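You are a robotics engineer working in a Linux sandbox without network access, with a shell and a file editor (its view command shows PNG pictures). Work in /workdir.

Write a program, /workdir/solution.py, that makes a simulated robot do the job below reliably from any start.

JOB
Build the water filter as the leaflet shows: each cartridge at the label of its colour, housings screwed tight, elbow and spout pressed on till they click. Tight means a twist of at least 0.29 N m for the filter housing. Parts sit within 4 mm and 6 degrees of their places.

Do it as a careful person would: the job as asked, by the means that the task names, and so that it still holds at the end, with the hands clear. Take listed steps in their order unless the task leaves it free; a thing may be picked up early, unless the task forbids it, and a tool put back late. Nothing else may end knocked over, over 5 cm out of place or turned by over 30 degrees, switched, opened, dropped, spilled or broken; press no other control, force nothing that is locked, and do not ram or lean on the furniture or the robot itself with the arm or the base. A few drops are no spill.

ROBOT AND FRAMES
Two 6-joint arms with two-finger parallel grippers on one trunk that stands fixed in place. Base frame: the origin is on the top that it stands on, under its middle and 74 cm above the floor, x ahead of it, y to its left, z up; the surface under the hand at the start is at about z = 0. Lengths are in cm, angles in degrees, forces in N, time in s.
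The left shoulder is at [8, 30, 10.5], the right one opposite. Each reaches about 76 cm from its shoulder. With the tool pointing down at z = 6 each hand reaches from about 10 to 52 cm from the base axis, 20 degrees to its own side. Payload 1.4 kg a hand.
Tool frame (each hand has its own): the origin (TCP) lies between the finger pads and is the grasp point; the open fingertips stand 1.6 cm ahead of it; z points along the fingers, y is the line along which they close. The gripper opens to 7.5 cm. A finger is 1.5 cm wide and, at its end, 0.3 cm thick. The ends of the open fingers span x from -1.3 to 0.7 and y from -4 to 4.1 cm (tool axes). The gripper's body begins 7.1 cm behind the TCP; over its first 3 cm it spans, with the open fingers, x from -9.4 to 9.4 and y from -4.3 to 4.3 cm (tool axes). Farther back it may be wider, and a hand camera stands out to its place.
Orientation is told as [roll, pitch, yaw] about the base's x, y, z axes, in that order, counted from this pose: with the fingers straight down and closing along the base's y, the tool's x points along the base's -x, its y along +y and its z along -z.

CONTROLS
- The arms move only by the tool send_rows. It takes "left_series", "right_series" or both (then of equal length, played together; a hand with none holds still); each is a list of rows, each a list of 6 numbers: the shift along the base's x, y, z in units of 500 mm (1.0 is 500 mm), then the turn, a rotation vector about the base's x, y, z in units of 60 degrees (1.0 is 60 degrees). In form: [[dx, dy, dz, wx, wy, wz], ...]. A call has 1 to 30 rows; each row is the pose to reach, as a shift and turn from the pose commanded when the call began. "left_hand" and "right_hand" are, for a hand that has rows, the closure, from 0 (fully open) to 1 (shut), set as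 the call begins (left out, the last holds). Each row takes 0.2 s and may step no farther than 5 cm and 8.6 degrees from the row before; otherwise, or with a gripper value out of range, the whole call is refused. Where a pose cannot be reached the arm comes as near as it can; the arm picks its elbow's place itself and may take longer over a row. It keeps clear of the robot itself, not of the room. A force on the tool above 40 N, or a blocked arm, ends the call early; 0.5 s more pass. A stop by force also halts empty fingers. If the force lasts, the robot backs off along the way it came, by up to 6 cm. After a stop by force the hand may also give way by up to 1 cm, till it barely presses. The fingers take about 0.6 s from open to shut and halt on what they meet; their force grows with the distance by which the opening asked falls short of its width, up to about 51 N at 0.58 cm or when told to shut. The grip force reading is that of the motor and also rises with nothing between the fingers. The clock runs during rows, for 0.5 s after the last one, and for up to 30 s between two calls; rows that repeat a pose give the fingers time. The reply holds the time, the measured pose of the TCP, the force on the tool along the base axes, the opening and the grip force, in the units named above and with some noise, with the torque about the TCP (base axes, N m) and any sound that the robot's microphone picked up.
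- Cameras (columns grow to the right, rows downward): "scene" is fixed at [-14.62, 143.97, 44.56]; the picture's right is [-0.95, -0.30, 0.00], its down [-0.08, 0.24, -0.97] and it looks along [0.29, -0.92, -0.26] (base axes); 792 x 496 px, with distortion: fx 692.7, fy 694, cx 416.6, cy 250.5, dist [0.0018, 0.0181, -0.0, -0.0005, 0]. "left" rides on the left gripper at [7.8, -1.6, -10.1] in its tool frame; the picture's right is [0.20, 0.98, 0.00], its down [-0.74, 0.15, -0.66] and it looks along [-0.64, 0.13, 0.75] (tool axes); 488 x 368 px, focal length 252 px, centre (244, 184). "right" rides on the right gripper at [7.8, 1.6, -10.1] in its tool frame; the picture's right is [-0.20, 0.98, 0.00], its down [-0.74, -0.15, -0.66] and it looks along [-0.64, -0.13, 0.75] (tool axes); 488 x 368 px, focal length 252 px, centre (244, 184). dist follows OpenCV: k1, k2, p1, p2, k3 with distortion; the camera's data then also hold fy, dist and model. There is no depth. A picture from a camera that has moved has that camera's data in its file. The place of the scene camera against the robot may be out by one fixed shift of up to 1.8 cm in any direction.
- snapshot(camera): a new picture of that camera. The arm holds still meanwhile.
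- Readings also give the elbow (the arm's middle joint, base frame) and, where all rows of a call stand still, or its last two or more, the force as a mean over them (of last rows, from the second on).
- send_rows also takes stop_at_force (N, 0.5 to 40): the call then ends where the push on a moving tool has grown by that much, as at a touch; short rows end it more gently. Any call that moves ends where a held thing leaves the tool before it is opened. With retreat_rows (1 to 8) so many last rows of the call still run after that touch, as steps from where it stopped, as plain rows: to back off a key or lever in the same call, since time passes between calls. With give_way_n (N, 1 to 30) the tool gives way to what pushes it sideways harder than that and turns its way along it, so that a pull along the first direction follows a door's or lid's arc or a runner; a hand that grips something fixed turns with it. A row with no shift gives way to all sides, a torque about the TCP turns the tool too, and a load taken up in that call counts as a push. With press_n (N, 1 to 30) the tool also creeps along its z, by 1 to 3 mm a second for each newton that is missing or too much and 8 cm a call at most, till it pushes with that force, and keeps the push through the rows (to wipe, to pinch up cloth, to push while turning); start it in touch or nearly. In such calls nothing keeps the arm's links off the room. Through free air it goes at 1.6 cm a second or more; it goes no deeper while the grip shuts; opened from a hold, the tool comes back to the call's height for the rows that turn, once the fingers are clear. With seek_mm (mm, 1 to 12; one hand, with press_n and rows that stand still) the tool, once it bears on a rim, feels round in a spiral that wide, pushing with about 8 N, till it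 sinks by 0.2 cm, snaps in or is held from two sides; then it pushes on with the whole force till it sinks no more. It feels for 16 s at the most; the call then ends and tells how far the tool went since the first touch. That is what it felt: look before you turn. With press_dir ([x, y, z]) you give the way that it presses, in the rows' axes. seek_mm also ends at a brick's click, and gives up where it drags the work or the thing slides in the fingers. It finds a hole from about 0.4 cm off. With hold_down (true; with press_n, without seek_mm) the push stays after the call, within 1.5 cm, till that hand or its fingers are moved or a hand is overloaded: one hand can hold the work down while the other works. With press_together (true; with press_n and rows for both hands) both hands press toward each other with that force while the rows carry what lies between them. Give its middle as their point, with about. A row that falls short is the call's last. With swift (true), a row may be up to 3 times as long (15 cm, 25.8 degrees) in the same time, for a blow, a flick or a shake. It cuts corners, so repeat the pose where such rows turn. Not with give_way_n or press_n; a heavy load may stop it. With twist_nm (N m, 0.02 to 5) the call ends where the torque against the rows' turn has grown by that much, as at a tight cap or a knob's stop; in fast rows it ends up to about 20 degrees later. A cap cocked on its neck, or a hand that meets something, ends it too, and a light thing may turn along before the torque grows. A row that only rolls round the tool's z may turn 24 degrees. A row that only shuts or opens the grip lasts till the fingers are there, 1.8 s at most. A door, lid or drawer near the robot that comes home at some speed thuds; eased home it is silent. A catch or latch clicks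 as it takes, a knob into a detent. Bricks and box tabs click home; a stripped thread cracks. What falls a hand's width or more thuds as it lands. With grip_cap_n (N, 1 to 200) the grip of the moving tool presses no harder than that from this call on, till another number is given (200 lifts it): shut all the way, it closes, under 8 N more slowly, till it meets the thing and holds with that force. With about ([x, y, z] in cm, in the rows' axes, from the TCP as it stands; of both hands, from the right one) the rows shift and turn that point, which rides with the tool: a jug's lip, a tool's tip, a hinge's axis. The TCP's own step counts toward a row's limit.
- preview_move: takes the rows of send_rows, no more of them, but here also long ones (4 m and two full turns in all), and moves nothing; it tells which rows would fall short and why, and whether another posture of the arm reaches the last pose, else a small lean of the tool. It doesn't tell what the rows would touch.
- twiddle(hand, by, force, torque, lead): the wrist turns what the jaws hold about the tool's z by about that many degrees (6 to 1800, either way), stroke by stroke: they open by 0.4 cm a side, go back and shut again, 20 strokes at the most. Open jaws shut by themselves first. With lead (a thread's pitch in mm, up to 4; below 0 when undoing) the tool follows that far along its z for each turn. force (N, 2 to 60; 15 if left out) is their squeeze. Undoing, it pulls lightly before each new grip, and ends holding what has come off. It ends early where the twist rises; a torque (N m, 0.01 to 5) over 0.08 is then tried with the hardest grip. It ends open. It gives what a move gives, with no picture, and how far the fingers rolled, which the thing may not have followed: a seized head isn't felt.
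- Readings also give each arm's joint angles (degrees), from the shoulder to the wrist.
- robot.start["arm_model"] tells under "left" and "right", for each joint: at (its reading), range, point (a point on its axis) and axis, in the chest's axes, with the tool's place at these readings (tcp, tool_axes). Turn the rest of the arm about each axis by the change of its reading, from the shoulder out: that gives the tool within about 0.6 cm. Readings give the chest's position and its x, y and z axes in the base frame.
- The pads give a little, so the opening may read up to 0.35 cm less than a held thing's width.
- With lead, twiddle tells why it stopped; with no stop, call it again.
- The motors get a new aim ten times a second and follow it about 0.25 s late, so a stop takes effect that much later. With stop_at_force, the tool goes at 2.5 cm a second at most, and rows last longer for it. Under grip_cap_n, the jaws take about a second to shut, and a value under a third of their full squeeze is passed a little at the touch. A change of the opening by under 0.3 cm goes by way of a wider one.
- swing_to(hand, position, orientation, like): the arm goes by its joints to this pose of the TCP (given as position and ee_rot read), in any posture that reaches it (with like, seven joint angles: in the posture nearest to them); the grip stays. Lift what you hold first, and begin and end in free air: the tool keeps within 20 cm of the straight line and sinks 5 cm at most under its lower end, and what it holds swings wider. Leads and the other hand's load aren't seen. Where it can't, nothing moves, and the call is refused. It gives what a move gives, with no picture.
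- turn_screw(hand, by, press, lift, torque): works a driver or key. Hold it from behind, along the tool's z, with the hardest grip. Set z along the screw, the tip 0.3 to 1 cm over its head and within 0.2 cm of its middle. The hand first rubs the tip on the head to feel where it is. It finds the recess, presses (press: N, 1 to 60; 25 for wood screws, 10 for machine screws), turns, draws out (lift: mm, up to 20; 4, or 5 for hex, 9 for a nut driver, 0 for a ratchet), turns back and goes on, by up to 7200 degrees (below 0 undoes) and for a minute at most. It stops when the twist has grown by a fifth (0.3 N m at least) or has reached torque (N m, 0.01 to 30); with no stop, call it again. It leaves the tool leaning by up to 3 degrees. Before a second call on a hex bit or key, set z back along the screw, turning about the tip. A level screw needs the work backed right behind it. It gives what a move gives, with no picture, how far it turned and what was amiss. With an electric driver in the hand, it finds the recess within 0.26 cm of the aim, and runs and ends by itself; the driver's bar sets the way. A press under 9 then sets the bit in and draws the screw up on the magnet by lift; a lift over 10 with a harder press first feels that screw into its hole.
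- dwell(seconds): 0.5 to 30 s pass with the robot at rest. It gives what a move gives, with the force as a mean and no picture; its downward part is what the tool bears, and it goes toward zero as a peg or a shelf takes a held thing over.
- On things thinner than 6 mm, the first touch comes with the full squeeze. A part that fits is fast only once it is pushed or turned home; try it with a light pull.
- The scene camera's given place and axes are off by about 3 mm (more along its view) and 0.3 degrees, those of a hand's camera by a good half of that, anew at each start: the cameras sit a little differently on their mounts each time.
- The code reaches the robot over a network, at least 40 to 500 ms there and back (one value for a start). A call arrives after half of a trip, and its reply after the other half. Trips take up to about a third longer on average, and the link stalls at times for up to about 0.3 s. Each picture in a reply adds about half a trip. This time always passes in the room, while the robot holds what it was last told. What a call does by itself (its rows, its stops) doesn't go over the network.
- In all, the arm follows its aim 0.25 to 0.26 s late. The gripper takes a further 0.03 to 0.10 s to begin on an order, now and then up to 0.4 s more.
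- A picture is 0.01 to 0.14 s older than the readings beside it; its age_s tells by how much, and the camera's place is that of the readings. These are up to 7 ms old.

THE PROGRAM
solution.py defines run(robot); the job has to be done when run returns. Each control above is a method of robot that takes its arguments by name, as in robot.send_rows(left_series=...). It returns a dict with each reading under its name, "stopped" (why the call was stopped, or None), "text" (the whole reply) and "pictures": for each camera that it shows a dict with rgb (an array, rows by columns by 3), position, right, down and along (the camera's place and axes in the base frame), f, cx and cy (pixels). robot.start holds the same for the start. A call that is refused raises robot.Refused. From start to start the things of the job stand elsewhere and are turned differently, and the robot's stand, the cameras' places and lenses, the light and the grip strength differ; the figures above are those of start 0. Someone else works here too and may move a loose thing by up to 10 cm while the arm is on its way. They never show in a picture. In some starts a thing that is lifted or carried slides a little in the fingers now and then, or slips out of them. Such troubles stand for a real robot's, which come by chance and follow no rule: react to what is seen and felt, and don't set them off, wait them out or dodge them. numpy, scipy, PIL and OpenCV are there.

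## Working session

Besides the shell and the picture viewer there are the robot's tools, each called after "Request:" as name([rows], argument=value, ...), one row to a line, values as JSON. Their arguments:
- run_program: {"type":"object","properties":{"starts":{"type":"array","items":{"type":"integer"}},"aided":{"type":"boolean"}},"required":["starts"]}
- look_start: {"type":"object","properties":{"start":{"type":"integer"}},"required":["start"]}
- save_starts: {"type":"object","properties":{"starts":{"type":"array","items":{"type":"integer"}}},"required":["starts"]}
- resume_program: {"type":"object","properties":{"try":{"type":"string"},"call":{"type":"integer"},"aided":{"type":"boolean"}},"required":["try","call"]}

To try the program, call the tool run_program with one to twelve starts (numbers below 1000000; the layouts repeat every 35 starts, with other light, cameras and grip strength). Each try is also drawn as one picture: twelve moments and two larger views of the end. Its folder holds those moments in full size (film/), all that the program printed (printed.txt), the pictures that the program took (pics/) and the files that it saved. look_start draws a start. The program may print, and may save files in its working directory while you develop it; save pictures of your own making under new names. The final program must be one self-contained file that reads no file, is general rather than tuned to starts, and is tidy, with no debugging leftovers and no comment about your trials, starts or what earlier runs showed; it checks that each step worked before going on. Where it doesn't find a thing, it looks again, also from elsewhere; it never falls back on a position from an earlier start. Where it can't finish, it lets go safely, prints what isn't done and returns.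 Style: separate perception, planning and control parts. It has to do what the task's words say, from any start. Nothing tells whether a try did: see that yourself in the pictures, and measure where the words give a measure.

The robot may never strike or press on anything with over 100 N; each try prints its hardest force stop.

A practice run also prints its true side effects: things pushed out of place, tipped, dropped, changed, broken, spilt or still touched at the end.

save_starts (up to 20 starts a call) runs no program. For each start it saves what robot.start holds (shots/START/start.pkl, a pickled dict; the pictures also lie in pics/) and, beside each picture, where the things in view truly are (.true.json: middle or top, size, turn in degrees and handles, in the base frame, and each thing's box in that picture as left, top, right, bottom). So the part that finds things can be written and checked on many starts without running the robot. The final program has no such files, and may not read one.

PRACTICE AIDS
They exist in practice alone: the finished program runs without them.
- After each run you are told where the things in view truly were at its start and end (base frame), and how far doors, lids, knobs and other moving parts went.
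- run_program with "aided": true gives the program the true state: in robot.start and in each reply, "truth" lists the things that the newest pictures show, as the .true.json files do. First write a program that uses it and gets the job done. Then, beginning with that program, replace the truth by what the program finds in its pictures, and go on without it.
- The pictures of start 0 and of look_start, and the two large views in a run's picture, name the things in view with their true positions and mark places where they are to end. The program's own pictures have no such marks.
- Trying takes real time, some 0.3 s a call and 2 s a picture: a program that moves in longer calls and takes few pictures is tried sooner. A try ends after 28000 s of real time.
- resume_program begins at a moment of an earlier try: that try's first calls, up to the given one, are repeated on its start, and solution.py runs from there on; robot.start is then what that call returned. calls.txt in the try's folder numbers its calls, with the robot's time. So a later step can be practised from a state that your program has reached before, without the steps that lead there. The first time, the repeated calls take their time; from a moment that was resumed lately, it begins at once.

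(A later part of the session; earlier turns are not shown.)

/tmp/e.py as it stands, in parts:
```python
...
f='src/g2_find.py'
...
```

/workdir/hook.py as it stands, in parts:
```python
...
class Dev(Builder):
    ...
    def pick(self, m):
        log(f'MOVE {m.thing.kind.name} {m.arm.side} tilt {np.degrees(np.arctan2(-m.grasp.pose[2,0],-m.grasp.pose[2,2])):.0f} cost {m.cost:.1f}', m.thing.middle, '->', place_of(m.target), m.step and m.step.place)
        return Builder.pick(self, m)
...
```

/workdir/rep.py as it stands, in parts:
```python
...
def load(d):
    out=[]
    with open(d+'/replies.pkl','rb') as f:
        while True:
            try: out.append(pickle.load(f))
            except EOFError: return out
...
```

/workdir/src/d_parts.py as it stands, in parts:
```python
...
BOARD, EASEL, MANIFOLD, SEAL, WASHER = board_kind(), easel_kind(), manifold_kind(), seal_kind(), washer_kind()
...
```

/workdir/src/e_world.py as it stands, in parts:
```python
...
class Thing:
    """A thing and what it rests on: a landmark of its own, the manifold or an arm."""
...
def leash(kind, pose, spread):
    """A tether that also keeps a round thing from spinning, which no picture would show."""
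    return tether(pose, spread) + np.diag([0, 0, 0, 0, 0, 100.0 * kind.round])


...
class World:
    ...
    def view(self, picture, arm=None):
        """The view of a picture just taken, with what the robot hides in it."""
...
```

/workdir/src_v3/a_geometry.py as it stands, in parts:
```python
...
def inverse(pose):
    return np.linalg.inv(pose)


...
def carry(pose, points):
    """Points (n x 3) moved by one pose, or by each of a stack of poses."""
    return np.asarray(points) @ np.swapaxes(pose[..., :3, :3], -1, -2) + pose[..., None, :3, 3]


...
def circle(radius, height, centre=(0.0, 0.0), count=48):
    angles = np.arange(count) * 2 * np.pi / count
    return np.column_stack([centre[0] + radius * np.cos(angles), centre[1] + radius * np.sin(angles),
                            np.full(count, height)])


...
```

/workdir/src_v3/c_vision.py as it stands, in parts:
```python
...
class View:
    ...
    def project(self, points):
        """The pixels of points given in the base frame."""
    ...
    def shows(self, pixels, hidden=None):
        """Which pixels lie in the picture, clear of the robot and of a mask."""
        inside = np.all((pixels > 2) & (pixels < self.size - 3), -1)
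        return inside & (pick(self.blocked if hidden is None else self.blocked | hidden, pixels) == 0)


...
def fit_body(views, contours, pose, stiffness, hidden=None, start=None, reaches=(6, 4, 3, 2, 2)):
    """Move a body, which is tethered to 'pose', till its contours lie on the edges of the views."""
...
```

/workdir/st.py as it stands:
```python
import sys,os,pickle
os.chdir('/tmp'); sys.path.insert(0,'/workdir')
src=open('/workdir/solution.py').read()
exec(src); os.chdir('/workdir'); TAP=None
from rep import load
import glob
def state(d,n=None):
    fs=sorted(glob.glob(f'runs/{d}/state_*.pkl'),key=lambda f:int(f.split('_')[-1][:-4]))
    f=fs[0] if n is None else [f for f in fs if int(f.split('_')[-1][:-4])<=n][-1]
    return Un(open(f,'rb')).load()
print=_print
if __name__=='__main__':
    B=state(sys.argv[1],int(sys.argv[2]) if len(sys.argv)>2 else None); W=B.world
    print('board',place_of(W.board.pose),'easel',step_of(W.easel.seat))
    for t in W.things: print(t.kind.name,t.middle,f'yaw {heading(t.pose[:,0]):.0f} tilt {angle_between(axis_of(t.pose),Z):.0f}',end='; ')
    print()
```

```bash
cd /workdir && ./ll 019_start2 128 200; cat src/g2_find.py
```

```text
MOVE seal left tilt -0 cost 0.8 [44.67 39.41 1.67] -> [20.79 22.67 4.11] station 3
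#90 t176 l n17 {left_hand: 0.01} [44.68,39.45,9.67] F [-6.1,-0.6,-3.4] w 7.44 0.2 
#91s fit seal sup 0.91 n 87 moved [-0.16 -0.03 -0.38] turn 0.3 tilt 0.3 err [ 0.01 -0.11 -0.41] ttilt 0 [1.4,1.9]
#92 t178 l n5 [44.64,39.34,7.19] F [3.2,1.0,0.4] w 7.44 0.0 
#93s fit seal sup 0.90 n 87 moved [ 0.2 -0.04 -0.14] turn 0.2 tilt 0.4 err [ 0.22 -0.12 -0.21] ttilt 0 [1.4,1.9]
#94 t181 l n5 [44.82,39.23,3.87] F [-1.5,0.3,0.9] w 7.44 0.1 
#95 t182 l n3 [44.83,39.22,3.07] F [0.9,0.3,1.4] w 7.44 0.0 
#96 t183 l n2 [44.63,39.22,2.86] F [-3.1,-0.9,-0.6] w 7.44 0.0 
#97 t184 l n3 {grip_cap_n: 5,left_hand: 1.0} [44.65,39.21,2.85] F [2.1,0.9,0.8] w 5.89 0.0 
#98 t186 l n2 {left_hand: 1.0} [44.63,39.22,2.83] F [-1.6,-0.6,0.9] w 4.33 0.1 
#99 t187 l n2 {left_hand: 1.0} [44.62,39.15,2.82] F [-1.2,0.8,-0.5] w 2.76 4.0 
#100 t188 l n2 {left_hand: 1.0} [44.62,39.18,2.82] F [0.7,1.3,1.2] w 2.82 5.3 
#101 t190 l n5 [44.55,39.16,4.84] F [-0.8,0.2,-1.5] w 2.82 5.5 
#102s fit seal sup 0.93 n 83 moved [-0.01 0.03 -0.1 ] turn 0.5 tilt 1.4 err [ 0.21 -0.08 -0.18] ttilt 0 [3.3,3.9]
#103 t194 l n16 [21.06,23.58,9.19] F [0.6,1.1,0.5] w 2.82 5.5 
#104s fit seal sup 0.91 n 82 moved [ 0.02 0.01 -0.04] turn 0.4 tilt 0.6 err [ 0.2 -0.03 0.12] ttilt 1 [7.6,8.3]
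 fit manifold sup 0.84 n 224 moved [0.04 0.03 0.1 ] turn 0.3 tilt 0.1 err [ 0.18 -0. 0.21] ttilt 0 [0.7,7.5]
#105 t197 l n4 [21.07,23.46,8.1] F [1.0,0.8,1.3] w 5.62 8.2 
#106s fit seal sup 0.92 n 88 moved [-0.07 -0.01 0.11] turn 1.1 tilt 0.9 err [0.13 0.03 0.24] ttilt 1 [6.6,7.2]
 fit manifold sup 0.84 n 185 moved [0.01 0.02 0.08] turn 0.3 tilt 0.1 err [ 0.15 -0.01 0.2 ] ttilt 0 [0.7,7.5]
#107 t199 l n3 [21.13,23.51,7.41] F [1.3,-0.9,0.9] w 5.72 7.8 
#108s fit seal sup 0.92 n 88 moved [-0. -0. 0.01] turn 0.3 tilt 0.3 err [ 0.12 -0. 0.28] ttilt 0 [5.9,6.5]
 fit manifold sup 0.85 n 179 moved [0.05 0.06 0.09] turn 0.3 tilt 0.2 err [0.19 0.04 0.21] ttilt 0 [0.7,7.5]
 rel before [-0.05 -0.05 2.14] [0. 0.]
#109 t200 l n3 S15 [21.09,23.52,6.77] F [0.2,-0.7,0.9] w 5.72 8.3 
#110 t202 l n3 S15 [21.02,23.53,6.12] F [-1.1,-1.2,1.4] w 5.72 8.4 
#111s fit seal sup 0.73 n 70 moved [ 0.01 -0. 0.32] turn 6.9 tilt 7.0 err [0.1 0.01 0.53] ttilt 1 [4.7,5.2]
#112 t204 l n4 [21.08,23.55,7.73] F [-0.7,0.2,-1.8] w 5.72 8.2 
#113s fit seal sup 0.94 n 90 moved [-0.05 -0.01 -0.28] turn 7.8 tilt 0.6 err [0.05 0.03 0.27] ttilt 0 [6.3,6.8]
 SLIDE seal False [0.01 0.02 1.19]
 rel before [ 0.01 -0. 2.53] [-0.13 -0.34]
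#114 t206 l n3 [21.45,23.52,7.26] F [-0.2,0.4,1.5] w 5.72 8.2 
#115 t207 l n3 S15 [21.51,23.51,6.8] F [0.0,-0.7,2.5] w 5.72 7.7 
#116 t209 l n3 S15 [21.44,23.46,6.36] F [1.7,-2.0,5.2] w 5.72 5.2 
#117s fit seal sup 0.66 n 63 moved [-0.13 0.02 0.12] turn 24.7 tilt 24.4 err [0.1 0.04 0.33] ttilt 25 [3.4,7.2]
#118 t211 l n4 [21.42,23.44,7.91] F [-1.4,0.8,-2.3] w 5.72 4.2 
#119s fit seal sup 0.90 n 87 moved [ 0.04 0.01 -0.09] turn 0.3 tilt 24.3 err [0.12 0.03 0.3 ] ttilt 24 [4.9,8.7]
 SLIDE seal False [-0.16 -0.2 1.32]
 rel before [-0.18 -0.2 2.78] [-0.08 -0.4 ]
#120 t214 l n12 [21.33,23.7,6.46] F [1.5,1.1,1.3] w 5.72 5.0 
#121 t216 l n3 S15 [21.41,23.61,5.93] F [0.2,0.9,2.9] w 5.72 4.9 
#122 t217 l n3 S15 [21.58,23.56,5.59] F [0.7,-2.3,5.7] w 5.72 4.1 
#123s fit seal sup 0.25 n 24 moved [-0.03 0.24 -0.01] turn 0.8 tilt 0.4 err [0.13 0.34 0.18] ttilt 26 [3.3,7.4]
#124 t219 l n4 [21.58,23.54,7.14] F [-1.3,-0.5,-1.4] w 5.72 3.8 
#125s fit seal sup 0.30 n 28 moved [-0.23 0.13 -0.03] turn 6.3 tilt 6.0 err [-0.16 0.22 0.22] ttilt 26 [4.9,8.9]
 SLIDE seal False [-0.37 -0.49 1.25]
 rel before [-0.38 -0.47 2.81] [-0.12 -0.54]
#126 t221 l n3 [21.5,23.83,6.39] F [0.0,-1.1,1.1] w 5.72 3.9 
#127 t222 l n3 S15 [21.66,23.67,5.9] F [0.2,-0.3,1.6] w 5.72 3.8 
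#128 t224 l n3 S15 [21.77,23.61,5.55] F [1.7,0.0,4.6] w 5.67 3.5 
#129s fit seal sup 0.28 n 27 moved [-0.2 0.17 -0.03] turn 0.6 tilt 0.8 err [-0.14 0.14 0.13] ttilt 28 [3.3,7.6]
#130 t226 l n3 S15 [21.85,23.53,5.34] F [0.9,2.1,5.6] w 5.67 3.6 
 SLIDE seal True [-0.52 -0.73 1.02]
#131 t227 l n3 {left_hand: 0.01} [21.85,23.14,5.36] F [-1.2,-0.7,3.9] w 7.37 0.1 
#132 t229 l n6 [19.7,23.79,9.81] F [0.0,0.9,-2.1] w 7.36 0.1 
#133s fit manifold sup 0.86 n 226 moved [-0.02 0.02 0.24] turn 0.6 tilt 0.5 err [0.13 0.01 0.37] ttilt 0 [0.7,7.5]
 fit seal sup 0.63 n 35 moved [ 0.11 -0.01 0.21] turn 0.0 tilt 0.5 err [-0.69 0.08 -0.74] ttilt 27 [3.4,7.4]
 SITS seal True [-0.06 -0.09 0.21 0.01 -0. 0. ]
=== ADVANCE washer 3 call 133 cpu 19
from g_track import *
# ======================================================================================
# Perception 6: finding things anywhere on the table
# ======================================================================================


def ramp(values, start, end):
    return np.clip((values - start) / (end - start), 0, 1)


def colour_maps(world, view):
    """How much each pixel looks like each colour, judged against the board under the same light."""
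    logs = np.log(view.rgb + 10)
    ground = view.project(carry(world.board.pose, grid(range(-30, 31, 2), range(-56, 57, 2), [0])))
    light = logs.mean(2)
    light -= np.median(np.append(pick(light, ground[view.shows(ground)]), np.median(light)))
    red, _, blue = np.moveaxis(logs - logs[..., 1:2] - world.casts[view.arm], 2, 0)
    grey = ramp(np.maximum(np.abs(red), np.abs(blue + 0.01)), 0.16, 0.08)
    return {"white": ramp(light, 0.12, 0.3) * grey, "black": ramp(light, -0.35, -0.7) * grey,
            "cream": ramp(light, 0.0, 0.25) * ramp(blue, -0.27, -0.2),
            "orange": ramp(blue, -0.5, -0.7), "green": ramp(red, -0.15, -0.35) * ramp(blue, -0.1, -0.25),
            "red": ramp(red + blue, 0.15, 0.4), "blue": np.sqrt(ramp(blue - red, 0.04, 0.4)),
            "shiny": ramp(cv2.morphologyEx(light, cv2.MORPH_GRADIENT, np.ones((3, 3))), 0.06, 0.2) * grey}


MARKINGS = {  # points of each thing that show a colour
    MANIFOLD: {"white": grid(np.linspace(-15, 15, 8), (-2, 4), [0]), "orange": grid((6, 8.4, 10.8), [-4], [0]),
               "black": grid((-2.5, 0, 2.5), [-4], [0])},
    HOUSING: {"blue": lathe([(2.6, 0.7), (2.6, 9.8)], count=10)},
    **{kind: {kind.name.split()[0]: lathe([(1.2, 1.8), (1.2, 4), (1.2, 6.2)], count=6)} for kind in CARTRIDGES},
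    CAP: {"green": circle(1.8, 1.0, count=10)}, WASHER: {"red": circle(1.0, 0.25, count=8)},
    SEAL: {"black": circle(2.65, 0.25, count=16)}, SPOUT: {"shiny": lathe([(1.6, 0.4), (0.9, 3.1)], count=8)},
    ELBOW: {"white": grid((0, -1.2), [0], [2.35])}}


def stances(kind):
    """The ways in which a thing may rest on even ground with its middle over the origin: standing, and lying."""
    if kind is MANIFOLD:
        return [shift(Z * MANIFOLD_DEPTH) @ turn(Z, np.arange(0, 360, 5))]
    if kind in RINGS:
        return [shift([0 * Z, (REST_TOP - BOARD_TOP) * Z])]
    laid = turn(Z, np.arange(0, 180, 15)) @ shift(Z * kind.radius) @ turn(Y, 90) @ shift(-Z * kind.height / 2)
    return [turn(Z, np.arange(0, 360, 10) if kind is ELBOW else [0])] + [laid] * kind.may_lie


def falls(kind):
    """The ways in which a part may come to rest after a fall, with its markings over the origin."""
    tilts = [20, 40] + [65, 90] * (kind not in RINGS) + [115] * (kind is HOUSING)
    poses = turn(Z, np.arange(0, 360, 30))[:, None] @ turn(Y, tilts)
    poses = np.vstack([*poses, turn(Y, [0, 180] if kind in (CAP, HOUSING) else [0])])
    if not kind.round:
        poses = np.vstack(turn(Z, np.arange(0, 360, 15))[:, None] @ turn(X if kind is ELBOW else Y, [0, -95, 95]))
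    shape = [solid.cloud() for solid in kind.solids] + [circle(kind.radius, 0)]
    offsets = carry(poses, np.vstack(list(MARKINGS[kind].values()))).mean(1)
    offsets[:, 2] = carry(poses, np.vstack(shape))[..., 2].min(1)
    return shift(-offsets) @ poses


class Space:
    """The space over the table as small cubes, and the colours that some views show in them."""
    SIZE = 0.5

    def __init__(self, world, views):
        self.world, self.views = world, views
        self.maps = [{name: np.uint8(255 * image) for name, image in colour_maps(world, view).items()} for view in views]
        x, y, _ = place_of(world.board.pose)
        self.ground = np.stack(np.meshgrid(np.arange(-4, x + 38, self.SIZE), np.arange(y - 60, y + 62, self.SIZE), 0.0,
                                           indexing="ij"), -1)[:, :, 0]
        self.ground[..., 2] = np.minimum(world.floor(self.ground), BOARD_TOP)
        self.free = np.min([solid.distance(self.ground + 2 * Z) for solid in world.fixtures()], 0) > 0.5
        self.levels = np.arange(0.25, 13, self.SIZE)
        self.shape = (len(self.levels), *self.free.shape)
        self.sight = [self.sighted(view) for view in views]

    def sighted(self, view):
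        """The running numbers of the cubes that a view shows from near enough, and those of their pixels."""
        numbers = np.zeros(self.shape, np.int32)
        for layer, level in zip(numbers, self.levels):
            cubes = self.ground + Z * level
            pixels = view.project(cubes)
            seen = view.shows(pixels) & (norm(cubes - view.eye) < 65)
            layer[:] = np.where(seen, np.round(pixels) @ [1, view.size[0]], -1)
        seen = np.flatnonzero(numbers >= 0).astype(np.int32)
        return seen, numbers.ravel()[seen]

    def votes(self, colour, masks):
        """For each cube, the share of the views in which it has this colour."""
        total, count = np.zeros((2, np.prod(self.shape)), np.float32)
        for maps, mask, (cubes, pixels) in zip(self.maps, masks, self.sight):
            image = np.float32(maps[colour]) / 255
            patches = cv2.dilate(image, np.ones((3, 3))) - 0.8 * cv2.blur(image, (91, 91))
            total[cubes] += (np.maximum(patches, 0) * (1 - mask)).ravel()[pixels]
            count[cubes] += (1 - mask).ravel()[pixels]
        return (total / (count + 0.7)).reshape(self.shape)

    def colouring(self, thing):
        """The share of a thing's markings that show their colours."""
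        shares = [0.0]
        for view, maps in zip(self.views, self.maps):
            for colour, points in MARKINGS[thing.kind].items() if showing([view], thing) else []:
                pixels = view.project(carry(thing.pose, points))
                shares += list(pick(maps[colour], pixels[view.shows(pixels, self.world.hidden(view, thing))]) / 255)
        return np.mean(shares)

    def candidates(self, kind, count, fallen):
        """The poses at which a thing's markings find most of their colours, with that share."""
        world, ground = self.world, self.ground.copy()
        known = [world.easel] + [thing for thing in world.things if kind is not MANIFOLD]
        clouds = {thing: [solid.cloud() for solid in thing.solids()] for thing in known}
        if fallen:
            ground[world.over_manifold(ground), 2] = world.manifold.pose[2, 3]
            if kind not in (CARTRIDGES[0], ELBOW):
                clouds[world.manifold] = [carry(world.manifold.pose, label) for label in LABELS]
        masks = [view.cover(itertools.chain(*clouds.values()), 2) for view in self.views]
        votes = {colour: self.votes(colour, masks) / len(MARKINGS[kind]) for colour in MARKINGS[kind]}
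        taken = [norm((ground - thing.middle)[..., :2]) < thing.kind.radius for thing in world.loose()]
        free, found = self.free & ~np.any(taken, 0), []
        for poses in shift([0 * Z, BOSS_TOP * Z])[:, None] @ falls(kind) if fallen else stances(kind):
            merit = np.zeros((len(poses), *self.shape[1:]), np.float32)
            for colour, points in MARKINGS[kind].items():
                for own, offsets in zip(merit, np.round(carry(poses, points) / self.SIZE - 0.5 * Z).astype(int)):
                    for x, y, z in offsets:
                        own += np.roll(votes[colour][np.clip(z, 0, self.shape[0] - 1)], (-x, -y), (0, 1)) / len(points)
            best, merit = merit.argmax(0), merit.max(0) * free
            for _ in range(count):
                at = np.unravel_index(merit.argmax(), merit.shape)
                found.append((merit[at], shift(ground[at]) @ poses[best[at]]))
                merit[norm((ground - ground[at])[..., :2]) < min(kind.radius + 1.5, 5)] = 0
        return found


def showing(views, thing):
    """The views that show a thing from near enough."""
    corners = np.vstack([solid.cloud() for solid in thing.solids()])
    return [view for view in views
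            if norm(thing.middle - view.eye) < 60 and view.shows(view.project(corners)).mean() > 0.2]


def fit_all(world, views, thing, spread, reaches=(5, 3, 2)):
    """Fit a thing to all views that show it."""
    views = showing(views, thing)
    return fit_body(views, thing.kind.contours, thing.pose, leash(thing.kind, thing.pose, spread),
                    [world.hidden(view, thing) for view in views], reaches=reaches)


def standings(world, kind, pose):
    """What a thing seen at about this pose may truly be: turned round, or leaning on the board's edge."""
    middle = carry(pose, [Z * kind.height / 2])[0]
    yaws = {ELBOW: range(0, 360, 30), SPOUT: range(0, 360, 15), HOUSING: (0, 180) if lying(pose) else [0]}
    rests = [pose] if kind is MANIFOLD or lying(pose) else world.rests(kind, pose, 1.5)
    for rest, yaw in itertools.product(rests, yaws.get(kind, [0])):
        start = rest if kind is SPOUT else shift((middle - carry(rest, [Z * kind.height / 2])[0]) * [1, 1, 0]) @ rest
        yield about(middle, turn(Z, yaw)) @ start if lying(pose) else start @ turn(Z, yaw)


def examine(world, views, kind, pose, fallen):
    """The best fit of a thing whose markings show at about this pose."""
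    thing = Thing(kind, world.landmark(kind, pose))
    views = showing(views, thing)
    masks = [world.hidden(view, thing) for view in views]
    guesses = standings(world, kind, pose)
    if fallen:
        guesses = falls(kind)
        guesses = shift(place_of(pose - guesses[norm(turn_of(guesses @ inverse(pose))).argmin()])) @ guesses
    starts, fits = [], []
    for guess in guesses:
        trials = around(guess, 1.5, 11)
        merit = sum((rank_poses(view, kind.contours, guess, trials, mask) for view, mask in zip(views, masks)),
                    np.zeros(len(trials)))
        starts.append((merit.max(), trials[merit.argmax()]))
    for _, start in sorted(starts, key=lambda pair: -pair[0])[:12]:
        for reaches in ((6, 4), (3, 2)):
            mark = adrift(kind, start) if fallen else world.landmark(kind, start)
            fit = fit_body(views, kind.contours, mark.expected, mark.stiffness, masks, start, reaches)
            start = fit.pose
        fits.append(fit)
    return max(fits, key=lambda fit: fit.count * fit.support)


def find_easel(world, views):
    """The leaflet's stand, which is behind the board."""
    easel = Thing(EASEL, world.board, shift([19, 0, 0]))
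    trials = shift(grid(np.arange(-3, 3.1, 0.4), np.arange(-12, 12.1, 0.4), [0])) @ easel.pose
    merit = sum(rank_poses(view, EASEL.contours, easel.pose, trials, whole=True) for view in views)
    easel.rest_on(world.board, trials[merit.argmax()])
    fit = fit_body(views, EASEL.contours, easel.pose, tether(easel.pose, [1, 1, 0.1, 0.3, 0.3, 2]))
    easel.rest_on(world.board, fit.pose)
    return easel


def is_gone(world, views, thing):
    fit = fit_all(world, views, thing, [0.3, 0.3, 0.15, 1, 1, 2])
    return fit.support < 0.25 * thing.kind.clarity and sum(outline.weights.sum() for _, outline in fit.traces) > 40


def take_stock(world, views):
    """Check what is known against some views, and find in them what is missing."""
    world.easel = world.easel or find_easel(world, views)
    world.glimpsed_at = None
    space = Space(world, views)
    if not world.manifold or is_gone(world, views, world.manifold):
        mounted = [thing for thing in world.things if thing.host is world.manifold]
        world.things = [thing for thing in world.things if thing not in mounted and thing is not world.manifold]
        found = discover(world, space, MANIFOLD)
        if not found:
            world.things += mounted
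            return
        world.manifold = found[0]
        for thing in mounted:
            thing.host = world.manifold
        world.things += mounted
    world.things = [thing for thing in world.things if thing is world.manifold or not is_gone(world, views, thing)]
    for step in world.steps:
        if step.part and step.part not in world.things:
            step.part, step.tight, step.clicked = None, False, False
    for step in world.open_steps():
        if step.kind in world.missing() and not step.part and world.lost_at is not None:
            thing = Thing(step.kind, world.manifold, step.seat.copy())
            fit = fit_all(world, views, thing, [0.15, 0.15, 0.2, 2, 2, 4])
            shows = fit.support > 0.55 * step.kind.clarity and fit.count > 15 and space.colouring(thing) > 0.3
            if shows and sits_in(world, fit.pose, step):
                step.part = thing
                world.things.append(thing)
    for least in (0.3, 0.13):
        for kind in MARKINGS:
            discover(world, space, kind, least)
        chart(world, views, [world.manifold] + world.loose())
        if not world.missing():
            break
        space = Space(world, views)


def discover(world, space, kind, least=0.13):
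    """Add the missing things of a kind whose colours and outline, taken together, show at least so well."""
    wanted, rated = world.missing().count(kind), []
    if not wanted:
        return []
    cases = [False] if world.as_laid_out or kind is MANIFOLD else [False, True]
    candidates = [(*pair, fallen) for fallen in cases for pair in space.candidates(kind, wanted + 3, fallen)]
    for colouring, pose, fallen in sorted(candidates, key=lambda candidate: -candidate[0]):
        if sum(rating > 0.8 * colouring for rating, _ in rated) >= wanted or colouring < least:
            break
        fit = examine(world, space.views, kind, pose, fallen)
        thing = Thing(kind, world.landmark(kind, fit.pose))
        rating = colouring * (1.25 * fit.support / kind.clarity - 0.25)
        twins = [pair for pair in rated if norm(pair[1].middle - thing.middle) < 1.7 * kind.radius]
        if kind in RINGS and abs(fit.pose[2, 2]) < 0.7:
            continue
        if fit.witnesses < 2 or fit.support < (0.6 if fallen else 0.48) * kind.clarity:
            if fit.witnesses and rating > least and world.glimpsed_at is None:
                world.glimpsed_at = thing.middle
        elif rating > max([least] + [other for other, _ in twins]):
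            rated = [pair for pair in rated if pair not in twins] + [(rating, thing)]
    found = [thing for _, thing in sorted(rated, key=lambda pair: -pair[0])[:wanted]]
    world.things += found
    return found
```

```bash
cd /workdir && cat src/c_vision.py; cat cp.py cz.py
```

```text
from b_arm import *
# ======================================================================================
# Perception 1: pictures, and the fitting of a body's contours to them
# ======================================================================================


class View:
    """A picture with the model of its camera; a hand's picture keeps the arm's readings."""

    def __init__(self, picture, arm=None):
        self.rgb = cv2.GaussianBlur(np.asarray(picture["rgb"], np.float32), (0, 0), 0.6)
        self.focal = np.array([picture["f"], picture.get("fy", picture["f"])])
        self.centre = np.array([picture["cx"], picture["cy"]]) - 0.5
        self.lens = picture.get("dist")
        self.size = np.array(self.rgb.shape[1::-1])
        self.pose = frame(picture["right"], picture["down"], picture["along"], picture["position"])
        self.blocked = np.zeros(self.rgb.shape[:2], np.uint8)
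        self.arm = arm
        self.joints = arm and arm.joints
        self.refresh()

    def refresh(self):
        """Take on what is now known of the arm's errors."""
        if self.arm:
            self.pose = self.arm.tool(self.joints) @ self.arm.mount

    @cached_property
    def smooth(self):
        return cv2.GaussianBlur(self.rgb, (0, 0), 2)

    @property
    def eye(self):
        return place_of(self.pose)

    def depth(self, points):
        return (points - self.eye) @ axis_of(self.pose)

    def project(self, points):
        """The pixels of points given in the base frame."""
        local = (points - self.eye) @ self.pose[:3, :3]
        flat = np.clip(local[..., :2] / np.maximum(local[..., 2:], 0.05), -40, 40)
        if self.lens is not None:
            square = np.minimum(np.sum(flat ** 2, -1, keepdims=True), 1.5)
            k1, k2, p1, p2, k3 = self.lens
            flat = (flat * (1 + square * (k1 + square * (k2 + square * k3)))
                    + 2 * flat * (flat @ [p2, p1])[..., None] + square * [p2, p1])
        return flat * self.focal + self.centre

    def cover(self, clouds, margin=0):
        """The mask of what convex clouds of points (base frame) cover, grown by a margin in pixels."""
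        mask = np.zeros(self.rgb.shape[:2], np.uint8)
        for cloud in clouds:
            cloud = cloud[self.depth(cloud) > 0.5]
            if len(cloud) > 2:
                hull = cv2.convexHull(np.round(self.project(cloud)).astype(np.int32))
                cv2.fillConvexPoly(mask, hull, 1)
                if margin:
                    cv2.polylines(mask, [hull], True, 1, 2 * margin)
        return mask

    def shows(self, pixels, hidden=None):
        """Which pixels lie in the picture, clear of the robot and of a mask."""
        inside = np.all((pixels > 2) & (pixels < self.size - 3), -1)
        return inside & (pick(self.blocked if hidden is None else self.blocked | hidden, pixels) == 0)


def pick(image, pixels):
    """The values of the nearest pixels."""
    columns = np.clip(np.round(pixels[..., 0]), 0, image.shape[1] - 1).astype(int)
    rows = np.clip(np.round(pixels[..., 1]), 0, image.shape[0] - 1).astype(int)
    return image[rows, columns]


# What a surface has more of than its surroundings, as weights of red, green and blue.
LIGHTER = np.array([0.2, 0.3, 0.5])
DARKER = np.array([-0.4, -0.4, -0.2])
REDDER = np.array([0.7, -0.7, 0.0])
GREENER = np.array([-0.8, 1.1, -0.3])
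BLUER = np.array([-0.8, -0.2, 1.0])
YELLOWER = np.array([0.7, 0.3, -1.0])


@dataclass
class Silhouette:
    """The outline of a convex cloud of points. Without a contrast, any change of colour counts."""
    cloud: np.ndarray
    contrast: np.ndarray = None
    weight: float = 1.0
    behind: tuple = ()

    def sample(self, view, pose):
        """Points on the contour (body frame) and their outward normals in the picture."""
        cloud = self.cloud[view.depth(carry(pose, self.cloud)) > 2.0]
        if len(cloud) < 3:
            return np.zeros((0, 3)), np.zeros((0, 2))
        pixels = view.project(carry(pose, cloud))
        order = cv2.convexHull(pixels.astype(np.float32), returnPoints=False)[:, 0]
        order = np.append(order, order[0])
        sides = np.diff(pixels[order], axis=0)
        length = np.append(0, np.cumsum(np.minimum(norm(sides), 200.0)))
        count = int(np.clip(length[-1] / 4, 32, 400))
        along = np.interp((np.arange(count) + 0.5) / count * length[-1], length, np.arange(len(order)))
        index = np.minimum(along.astype(int), len(sides) - 1)
        points = cloud[order[index]] + (along - index)[:, None] * (cloud[order[index + 1]] - cloud[order[index]])
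        return points, unit(sides[index, ::-1] * [1, -1])


@dataclass
class Border:
    """The border of a flat face, running anticlockwise as seen from above."""
    line: np.ndarray
    contrast: np.ndarray = None
    weight: float = 1.0
    behind: tuple = ()

    def sample(self, view, pose):
        pixels = view.project(carry(pose, self.line))
        ahead = view.depth(carry(pose, self.line)) > 3.0
        return self.line[ahead], unit(np.gradient(pixels, axis=0)[ahead, ::-1] * [-1, 1])


@dataclass
class Tube:
    """Both outlines of a round tube along a curve."""
    curve: np.ndarray
    radius: float
    contrast: np.ndarray = None
    weight: float = 1.0
    behind: tuple = ()

    def sample(self, view, pose):
        sight = self.curve - carry(inverse(pose), [view.eye])
        out = self.radius * unit(np.cross(np.gradient(self.curve, axis=0), sight))
        middles, points = np.vstack([self.curve, self.curve]), np.vstack([self.curve + out, self.curve - out])
        return points, unit(view.project(carry(pose, points)) - view.project(carry(pose, middles)))


@dataclass
class Squeezed:
    """The contour of a soft body that is pressed to a share of its width along y."""
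    contour: Tube
    share: float
    contrast: np.ndarray = None
    weight: float = 1.0
    behind: tuple = ()

    def sample(self, view, pose):
        points, out = self.contour.sample(view, pose * [1, self.share, 1, 1])
        points = points * [1, self.share, 1]
        normals = unit(np.gradient(view.project(carry(pose, points)), axis=0)[:, ::-1] * [1, -1])
        return points, normals * np.sign(np.sum(normals * out, 1))[:, None]


@dataclass
class Placed:
    """A contour that is given in a frame of its own."""
    contour: object
    place: np.ndarray
    contrast: np.ndarray = None
    weight: float = 1.0
    behind: tuple = ()

    def sample(self, view, pose):
        points, normals = self.contour.sample(view, pose @ self.place)
        return carry(self.place, points), normals


@dataclass
class Rim:
    """A circle on a round body where the colour changes, as far as its surface faces the camera."""
    radius: float
    height: float
    out: tuple
    facing: tuple
    contrast: np.ndarray = None
    weight: float = 1.0
    behind: tuple = ()

    def sample(self, view, pose):
        """'out' (away from the coloured side) and 'facing' are given as (radial, axial) directions."""
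        points, radial = circle(self.radius, self.height), circle(1.0, 0.0)
        sight = unit(carry(inverse(pose), [view.eye]) - points)
        seen = np.sum(sight * unit(self.facing[0] * radial + self.facing[1] * Z), 1) > 0.15
        pixels = view.project(carry(pose, points))
        normals = unit((np.roll(pixels, -1, 0) - np.roll(pixels, 1, 0))[:, ::-1] * [1, -1])
        out = view.project(carry(pose, points + 0.1 * (self.out[0] * radial + self.out[1] * Z))) - pixels
        return points[seen], (normals * np.sign(np.sum(normals * out, 1))[:, None])[seen]


@dataclass
class Trace:
    """The visible contour points of a body in one view, and the edges found for them."""
    points: np.ndarray
    normals: np.ndarray
    contrasts: np.ndarray
    weights: np.ndarray
    edges: np.ndarray = None
    strengths: np.ndarray = None
    glare: np.ndarray = None  # where the picture is too bright to show an edge

    def gaps(self, view, pose):
        """How far, in pixels, each contour point lies outside its edge."""
        return np.sum((view.project(carry(pose, self.points)) - self.edges) * self.normals, -1)


def trace(view, contours, pose, hidden=None, whole=False):
    """The contours as far as they show; 'whole' keeps what is masked or outside the picture, too."""
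    columns = []
    for contour in contours:
        points, normals = contour.sample(view, pose)
        pixels = view.project(carry(pose, points))
        seen = view.shows(pixels, hidden) | whole
        if contour.behind and seen.any():
            seen &= pick(view.cover([carry(pose, cloud) for cloud in contour.behind], 1), pixels) == 0
        contrast = np.zeros(3) if contour.contrast is None else contour.contrast
        columns.append((points[seen], normals[seen], np.tile(contrast, (seen.sum(), 1)),
                        np.full(seen.sum(), contour.weight)))
    return Trace(*map(np.concatenate, zip(*columns)))


def edge_response(change, contrasts):
    """How much a change of colour from outside to inside looks like the expected edge."""
    signed = np.sum(change * contrasts, -1)
    return np.where(contrasts.any(-1), np.maximum(signed, 0), 0.6 * norm(change))


def find_edges(view, outline, pose, reach):
    """Look along each normal, up to 'reach' pixels, for the best edge."""
    offsets = np.arange(-reach - 2, reach + 2.1, 0.5)
    pixels = view.project(carry(pose, outline.points))
    probes = (pixels[:, None] + offsets[:, None] * outline.normals[:, None]).astype(np.float32)
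    colours = cv2.remap(view.rgb, probes, None, cv2.INTER_CUBIC, borderMode=cv2.BORDER_REPLICATE)
    response = edge_response(colours[:, :-4] - colours[:, 4:], outline.contrasts[:, None])
    before, middle, after, offsets = response[:, :-2], response[:, 1:-1], response[:, 2:], offsets[3:-3]
    merit = middle / (middle + 25) * np.exp(-0.5 * (offsets / reach) ** 2) * ((middle >= before) & (middle > after))
    best = np.arange(len(pixels)), merit.argmax(1)
    bend = np.maximum(2 * middle[best] - before[best] - after[best], 1e-6)
    found = offsets[best[1]] + np.clip(0.25 * (after[best] - before[best]) / bend, -0.25, 0.25)
    outline.edges = pixels + found[:, None] * outline.normals
    outline.strengths = np.clip((middle[best] - 3) / 9, 0, 1) * (merit[best] > 0)
    outline.glare = pick(view.rgb, pixels).min(1) > 238


def rank_poses(view, contours, pose, candidates, hidden=None, blur=2.0, whole=False):
    """How well the contours, as seen at 'pose', match the picture's edges at each candidate pose."""
    outline = trace(view, contours, pose, hidden, whole)
    keep = slice(None, None, len(outline.points) // 160 + 1)
    normals, weights = outline.normals[keep], outline.weights[keep]
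    smooth = view.smooth if blur == 2 else cv2.GaussianBlur(view.rgb, (0, 0), blur)
    pixels = view.project(carry(candidates, outline.points[keep]))
    change = pick(smooth, pixels - blur * normals) - pick(smooth, pixels + blur * normals)
    response = edge_response(change, outline.contrasts[keep]) * view.shows(pixels, hidden)
    return response / (response + 25) @ weights / max(weights.sum(), 1.0)


@dataclass
class Fit:
    pose: np.ndarray
    support: float  # the share of the visible contour that lies on an edge
    count: float  # the number of such contour points
    information: np.ndarray  # what the pictures tell of a step of the body, in its own frame
    traces: list

    @property
    def witnesses(self):
        """The number of views that bear the fit out, each by itself."""
        hits = [outline.strengths * (np.abs(outline.gaps(view, self.pose)) < 1.5) for view, outline in self.traces]
        return sum(hit.sum() > 10 and hit.mean() > 0.35 for hit in hits)


EDGE_NOISE = 0.8  # pixels
EDGE_SWELL = 0.4  # blur and shade move all of a body's edges out or in by about so many pixels


def tether(pose, spread):
    """The stiffness that keeps a body within 'spread' of a pose: three shifts and three turns of its parent frame."""
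    axes = np.kron(np.eye(2), pose[:3, :3])
    return axes.T @ np.diag(np.asarray(spread, float) ** -2) @ axes


def fit_body(views, contours, pose, stiffness, hidden=None, start=None, reaches=(6, 4, 3, 2, 2)):
    """Move a body, which is tethered to 'pose', till its contours lie on the edges of the views."""
    hidden = hidden or [None] * len(views)
    probes = nudge(np.vstack([np.zeros(6), 0.01 * np.eye(6)]))
    current = pose if start is None else start
    for reach in reaches:
        traces = [(view, trace(view, contours, current, mask)) for view, mask in zip(views, hidden)]
        traces = [(view, outline) for view, outline in traces if len(outline.points)]
        if not traces:
            return Fit(pose, 0.0, 0.0, np.zeros((6, 6)), [])
        for view, outline in traces:
            find_edges(view, outline, current, reach)
        weights = np.concatenate([outline.weights for _, outline in traces])
        strengths = np.concatenate([outline.strengths for _, outline in traces])
        for scale in (0.6 * reach, 0.35 * reach, 0.25 * reach):
            gaps = np.hstack([outline.gaps(view, current @ probes) for view, outline in traces])
            slopes = (gaps[1:] - gaps[0]) / 0.01
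            trust = weights * strengths / (1 + (gaps[0] / max(scale, 0.7)) ** 2) / EDGE_NOISE ** 2
            weighted = (slopes - (slopes @ trust / (trust.sum() + EDGE_SWELL ** -2))[:, None]) * trust
            information = weighted @ slopes.T
            pull = weighted @ gaps[0] + stiffness @ step_of(inverse(pose) @ current)
            current = current @ nudge(-np.linalg.solve(information + stiffness, pull))
    count = np.sum(weights * strengths * np.exp(-0.5 * gaps[0] ** 2))
    excused = 0.8 * np.concatenate([outline.glare for _, outline in traces]) * (1 - strengths)
    return Fit(current, count / (weights @ (1 - excused)), count, information, traces)
"""cp.py cols scale run:call[:o] ... : montage of hand pictures (upright)"""
import sys,cv2; from rep import load; from mont import mont
C={}; ims=[]
for a in sys.argv[3:]:
    d,c,*o=a.split(':'); d=d or last; last=d
    if o: ims.append(cv2.resize(cv2.imread(f'runs/{d}/ov/{int(c):04d}.jpg')[...,::-1],None,fx=float(sys.argv[2])/2,fy=float(sys.argv[2])/2,interpolation=cv2.INTER_AREA)); continue
    if d not in C: C={d:load('runs/'+d)}
    ims.append(cv2.resize(cv2.imdecode(list(C[d][int(c)][2]['pictures'].values())[0]['rgb'],1)[::-1,::-1],None,fx=float(sys.argv[2]),fy=float(sys.argv[2]),interpolation=cv2.INTER_CUBIC))
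mont(ims,'v/a.png',int(sys.argv[1]))
"""cz.py cols x0 x1 y0 y1 run:call ... : crops of overlays (2x px, upright)"""
import sys,cv2; from mont import mont
x0,x1,y0,y1=map(int,sys.argv[2:6]); ims=[]
for a in sys.argv[6:]:
    d,c=a.split(':'); d=d or last; last=d
    im=cv2.imread(f'runs/{d}/ov/{int(c):04d}.jpg')[y0:y1,x0:x1,::-1].copy(); cv2.putText(im,c,(4,16),0,.5,(255,255,0),1); ims.append(im)
mont(ims,'v/a.png',int(sys.argv[1]))
```

```bash
cd /workdir && python cp.py 3 1.3 019_start2:133 :89 :111 019_start24:81 :83 :85
```

```text
(no output)
```

View /workdir/v/a.png

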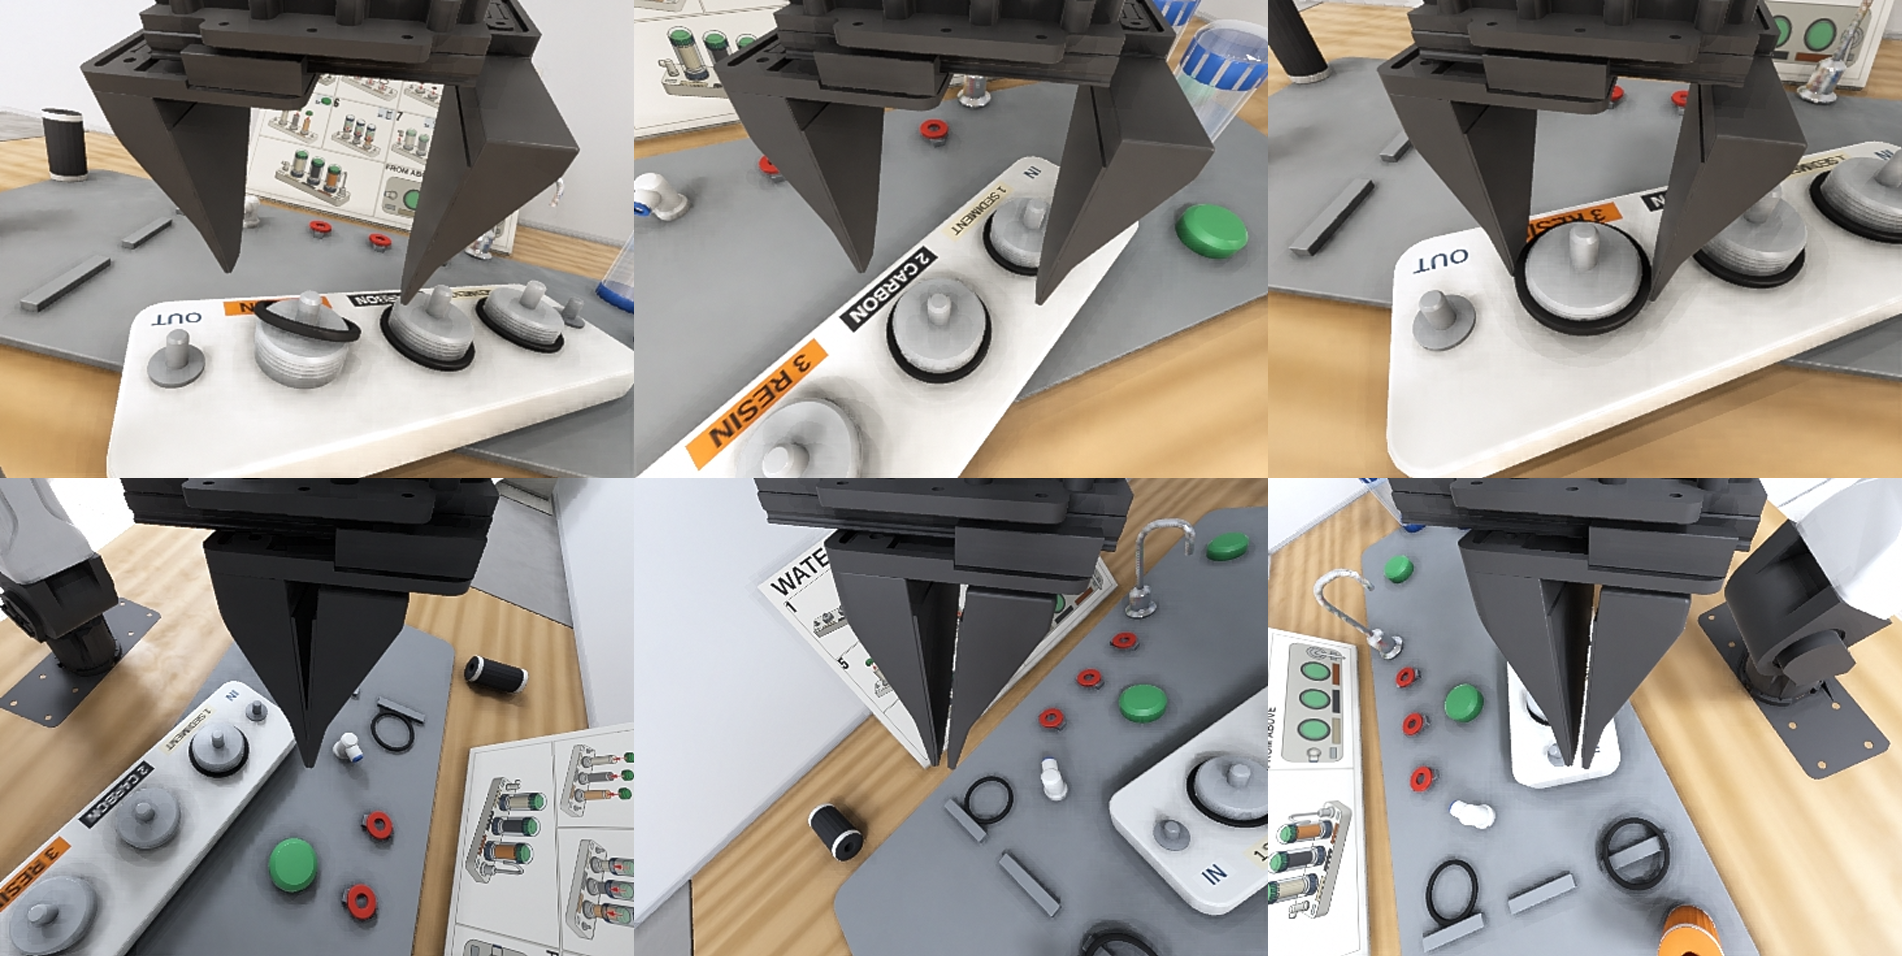

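```bash
cd /workdir && cat rep.py; cat > q.py <<'EOF'
from st import *
def ratios(W,view,thing):
    hidden, light = W.hidden(view, thing), view.rgb.mean(2)
    ring, face = (view.project(carry(thing.pose, circle(*where))) for where in ((2.65, 0.25), (3.3, 0)))
    shown = view.shows(ring, hidden) & view.shows(face, hidden)
    return pick(light, ring[shown]) / np.percentile(np.append(pick(light, face[shown]),1),70)
R={True:[],False:[]}
for d in sorted(glob.glob('runs/01[89]_start*')):
    d=d[5:]; rep=load('runs/'+d)
    ns=sorted(int(f.split('_')[-1][:-4]) for f in glob.glob(f'runs/{d}/state_*.pkl'))
    for n in ns[1:7]:
        if rep[n][0]!='snapshot': continue
        B=state(d,n); W=B.world; side,p=list(rep[n][2]['pictures'].items())[0]; p=dict(p,rgb=cv2.imdecode(p['rgb'],1))
        arm=[a for a in W.arms if a.side==side][0]; v=W.view(p,arm)
        for i,s in enumerate(W.stages[0]):
            th=s.part or Thing(SEAL,W.manifold,s.seat.copy())
            fit=fit_body([v],SEAL.contours,th.pose,leash(SEAL,th.pose,[.15,.15,.2,2,2,4]),[W.hidden(v,th)])
            t2=Thing(SEAL,W.manifold,inverse(W.manifold.pose)@fit.pose); W.things=[t for t in W.things if t is not th]
            r=ratios(W,v,t2)
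            if len(r)>8: R[bool(s.part)].append((np.mean(r<.4),np.median(r),len(r),fit.support,d,n,i))
for k in R:
    a=np.array([r[:4] for r in R[k]]); print(k,len(a),np.percentile(a,[0,2,10,50,90,98,100],axis=0).T)
    for r in sorted(R[k],reverse=not k)[:14]: print(np.round(r[:4],2),r[4:])
EOF
python q.py
```

```text
from dev import *
def load(d):
    out=[]
    with open(d+'/replies.pkl','rb') as f:
        while True:
            try: out.append(pickle.load(f))
            except EOFError: return out
def rpose(r,s):
    P=shift(r[s+'_position']); P[:3,:3]=Rotation.from_euler('xyz',r[s+'_ee_rot'],degrees=True).as_matrix(); return P@DOWN
def track(R):
    A={a.side:a for a in mkarms()}; cmd={s:rpose(R[0][2],s) for s in A}; o=[]
    for i,(n,k,r) in enumerate(R):
        if n!='send_rows' or isinstance(r,str): continue
        for s in A:
            if s+'_series' in k:
                row=np.array(k[s+'_series'][-1]); c=turn(row[3:]*60)@cmd[s]; c[:3,3]=cmd[s][:3,3]+row[:3]*50; cmd[s]=c
                o.append((i,s,len(k[s+'_series']),A[s].read_joints(c),A[s].read_joints(rpose(r,s)),k,r))
        if r['stopped']: cmd={s:rpose(r,s) for s in A}
    return o
if __name__=='__main__':
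    for d in sys.argv[2:]:
        last={}
        for i,s,n,c,q,k,r in track(load(d)):
            if s in last and i>=int(sys.argv[1]): print(i,s[0],n,'dcmd',c-last[s][0],'dq',q-last[s][1],'lag',c-q)
            last[s]=c,q
True 301 [[ 0.    0.17  0.92  1.    1.    1.    1.  ]
 [ 0.07  0.08  0.11  0.14  0.18  0.55  0.74]
 [ 9.   10.   15.   26.   28.   32.   48.  ]
 [ 0.39  0.57  0.81  0.93  0.97  0.98  0.99]]
[ 0.    0.62 28.    0.54] ('019_start20', 129, 2)
[ 0.    0.65 29.    0.63] ('019_start2', 133, 2)
[ 0.    0.74 28.    0.72] ('019_start2', 206, 2)
[ 0.1   0.54 10.    0.6 ] ('019_start24', 114, 1)
[ 0.12  0.55 26.    0.68] ('019_start24', 163, 1)
[ 0.15  0.73 26.    0.55] ('019_start20', 198, 2)
[ 0.17  0.5  30.    0.6 ] ('018_start17', 118, 2)
[ 0.33  0.55 27.    0.53] ('018_start17', 188, 2)
[ 0.37  0.59 27.    0.49] ('019_start20', 175, 2)
[ 0.41  0.63 27.    0.57] ('018_start17', 164, 2)
[ 0.6   0.16 48.    0.73] ('019_start1', 186, 2)
[ 0.61  0.38 28.    0.55] ('019_start16', 136, 2)
[ 0.61  0.34 18.    0.39] ('019_start2', 157, 2)
[ 0.74  0.13 39.    0.7 ] ('019_start1', 186, 1)
False 62 [[ 0.    0.    0.    0.    0.06  0.25  0.35]
 [ 0.51  0.52  0.56  0.67  0.78  0.83  0.85]
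 [ 9.   11.   14.   20.   27.   29.56 42.  ]
 [ 0.45  0.46  0.5   0.63  0.7   0.75  0.82]]
[ 0.35  0.52 20.    0.55] ('018_start5', 104, 2)
[ 0.29  0.67 28.    0.49] ('019_start11', 237, 2)
[ 0.11  0.58 27.    0.54] ('018_start22', 119, 2)
[ 0.09  0.56 11.    0.7 ] ('019_start10', 91, 2)
[ 0.09  0.52 22.    0.63] ('018_start8', 64, 2)
[ 0.07  0.58 14.    0.67] ('018_start5', 66, 1)
[ 0.06  0.51 17.    0.62] ('018_start30', 65, 2)
[ 0.02  0.77 42.    0.45] ('019_start16', 112, 2)
[ 0.    0.85 25.    0.47] ('019_start11', 91, 2)
[ 0.    0.83 20.    0.58] ('018_start14', 67, 1)
[ 0.    0.83 22.    0.58] ('019_start11', 65, 1)
[ 0.    0.8  27.    0.55] ('019_start13', 67, 1)
[ 0.    0.8  27.    0.62] ('018_start13', 67, 1)
[ 0.    0.78 28.    0.61] ('018_start17', 92, 2)
```

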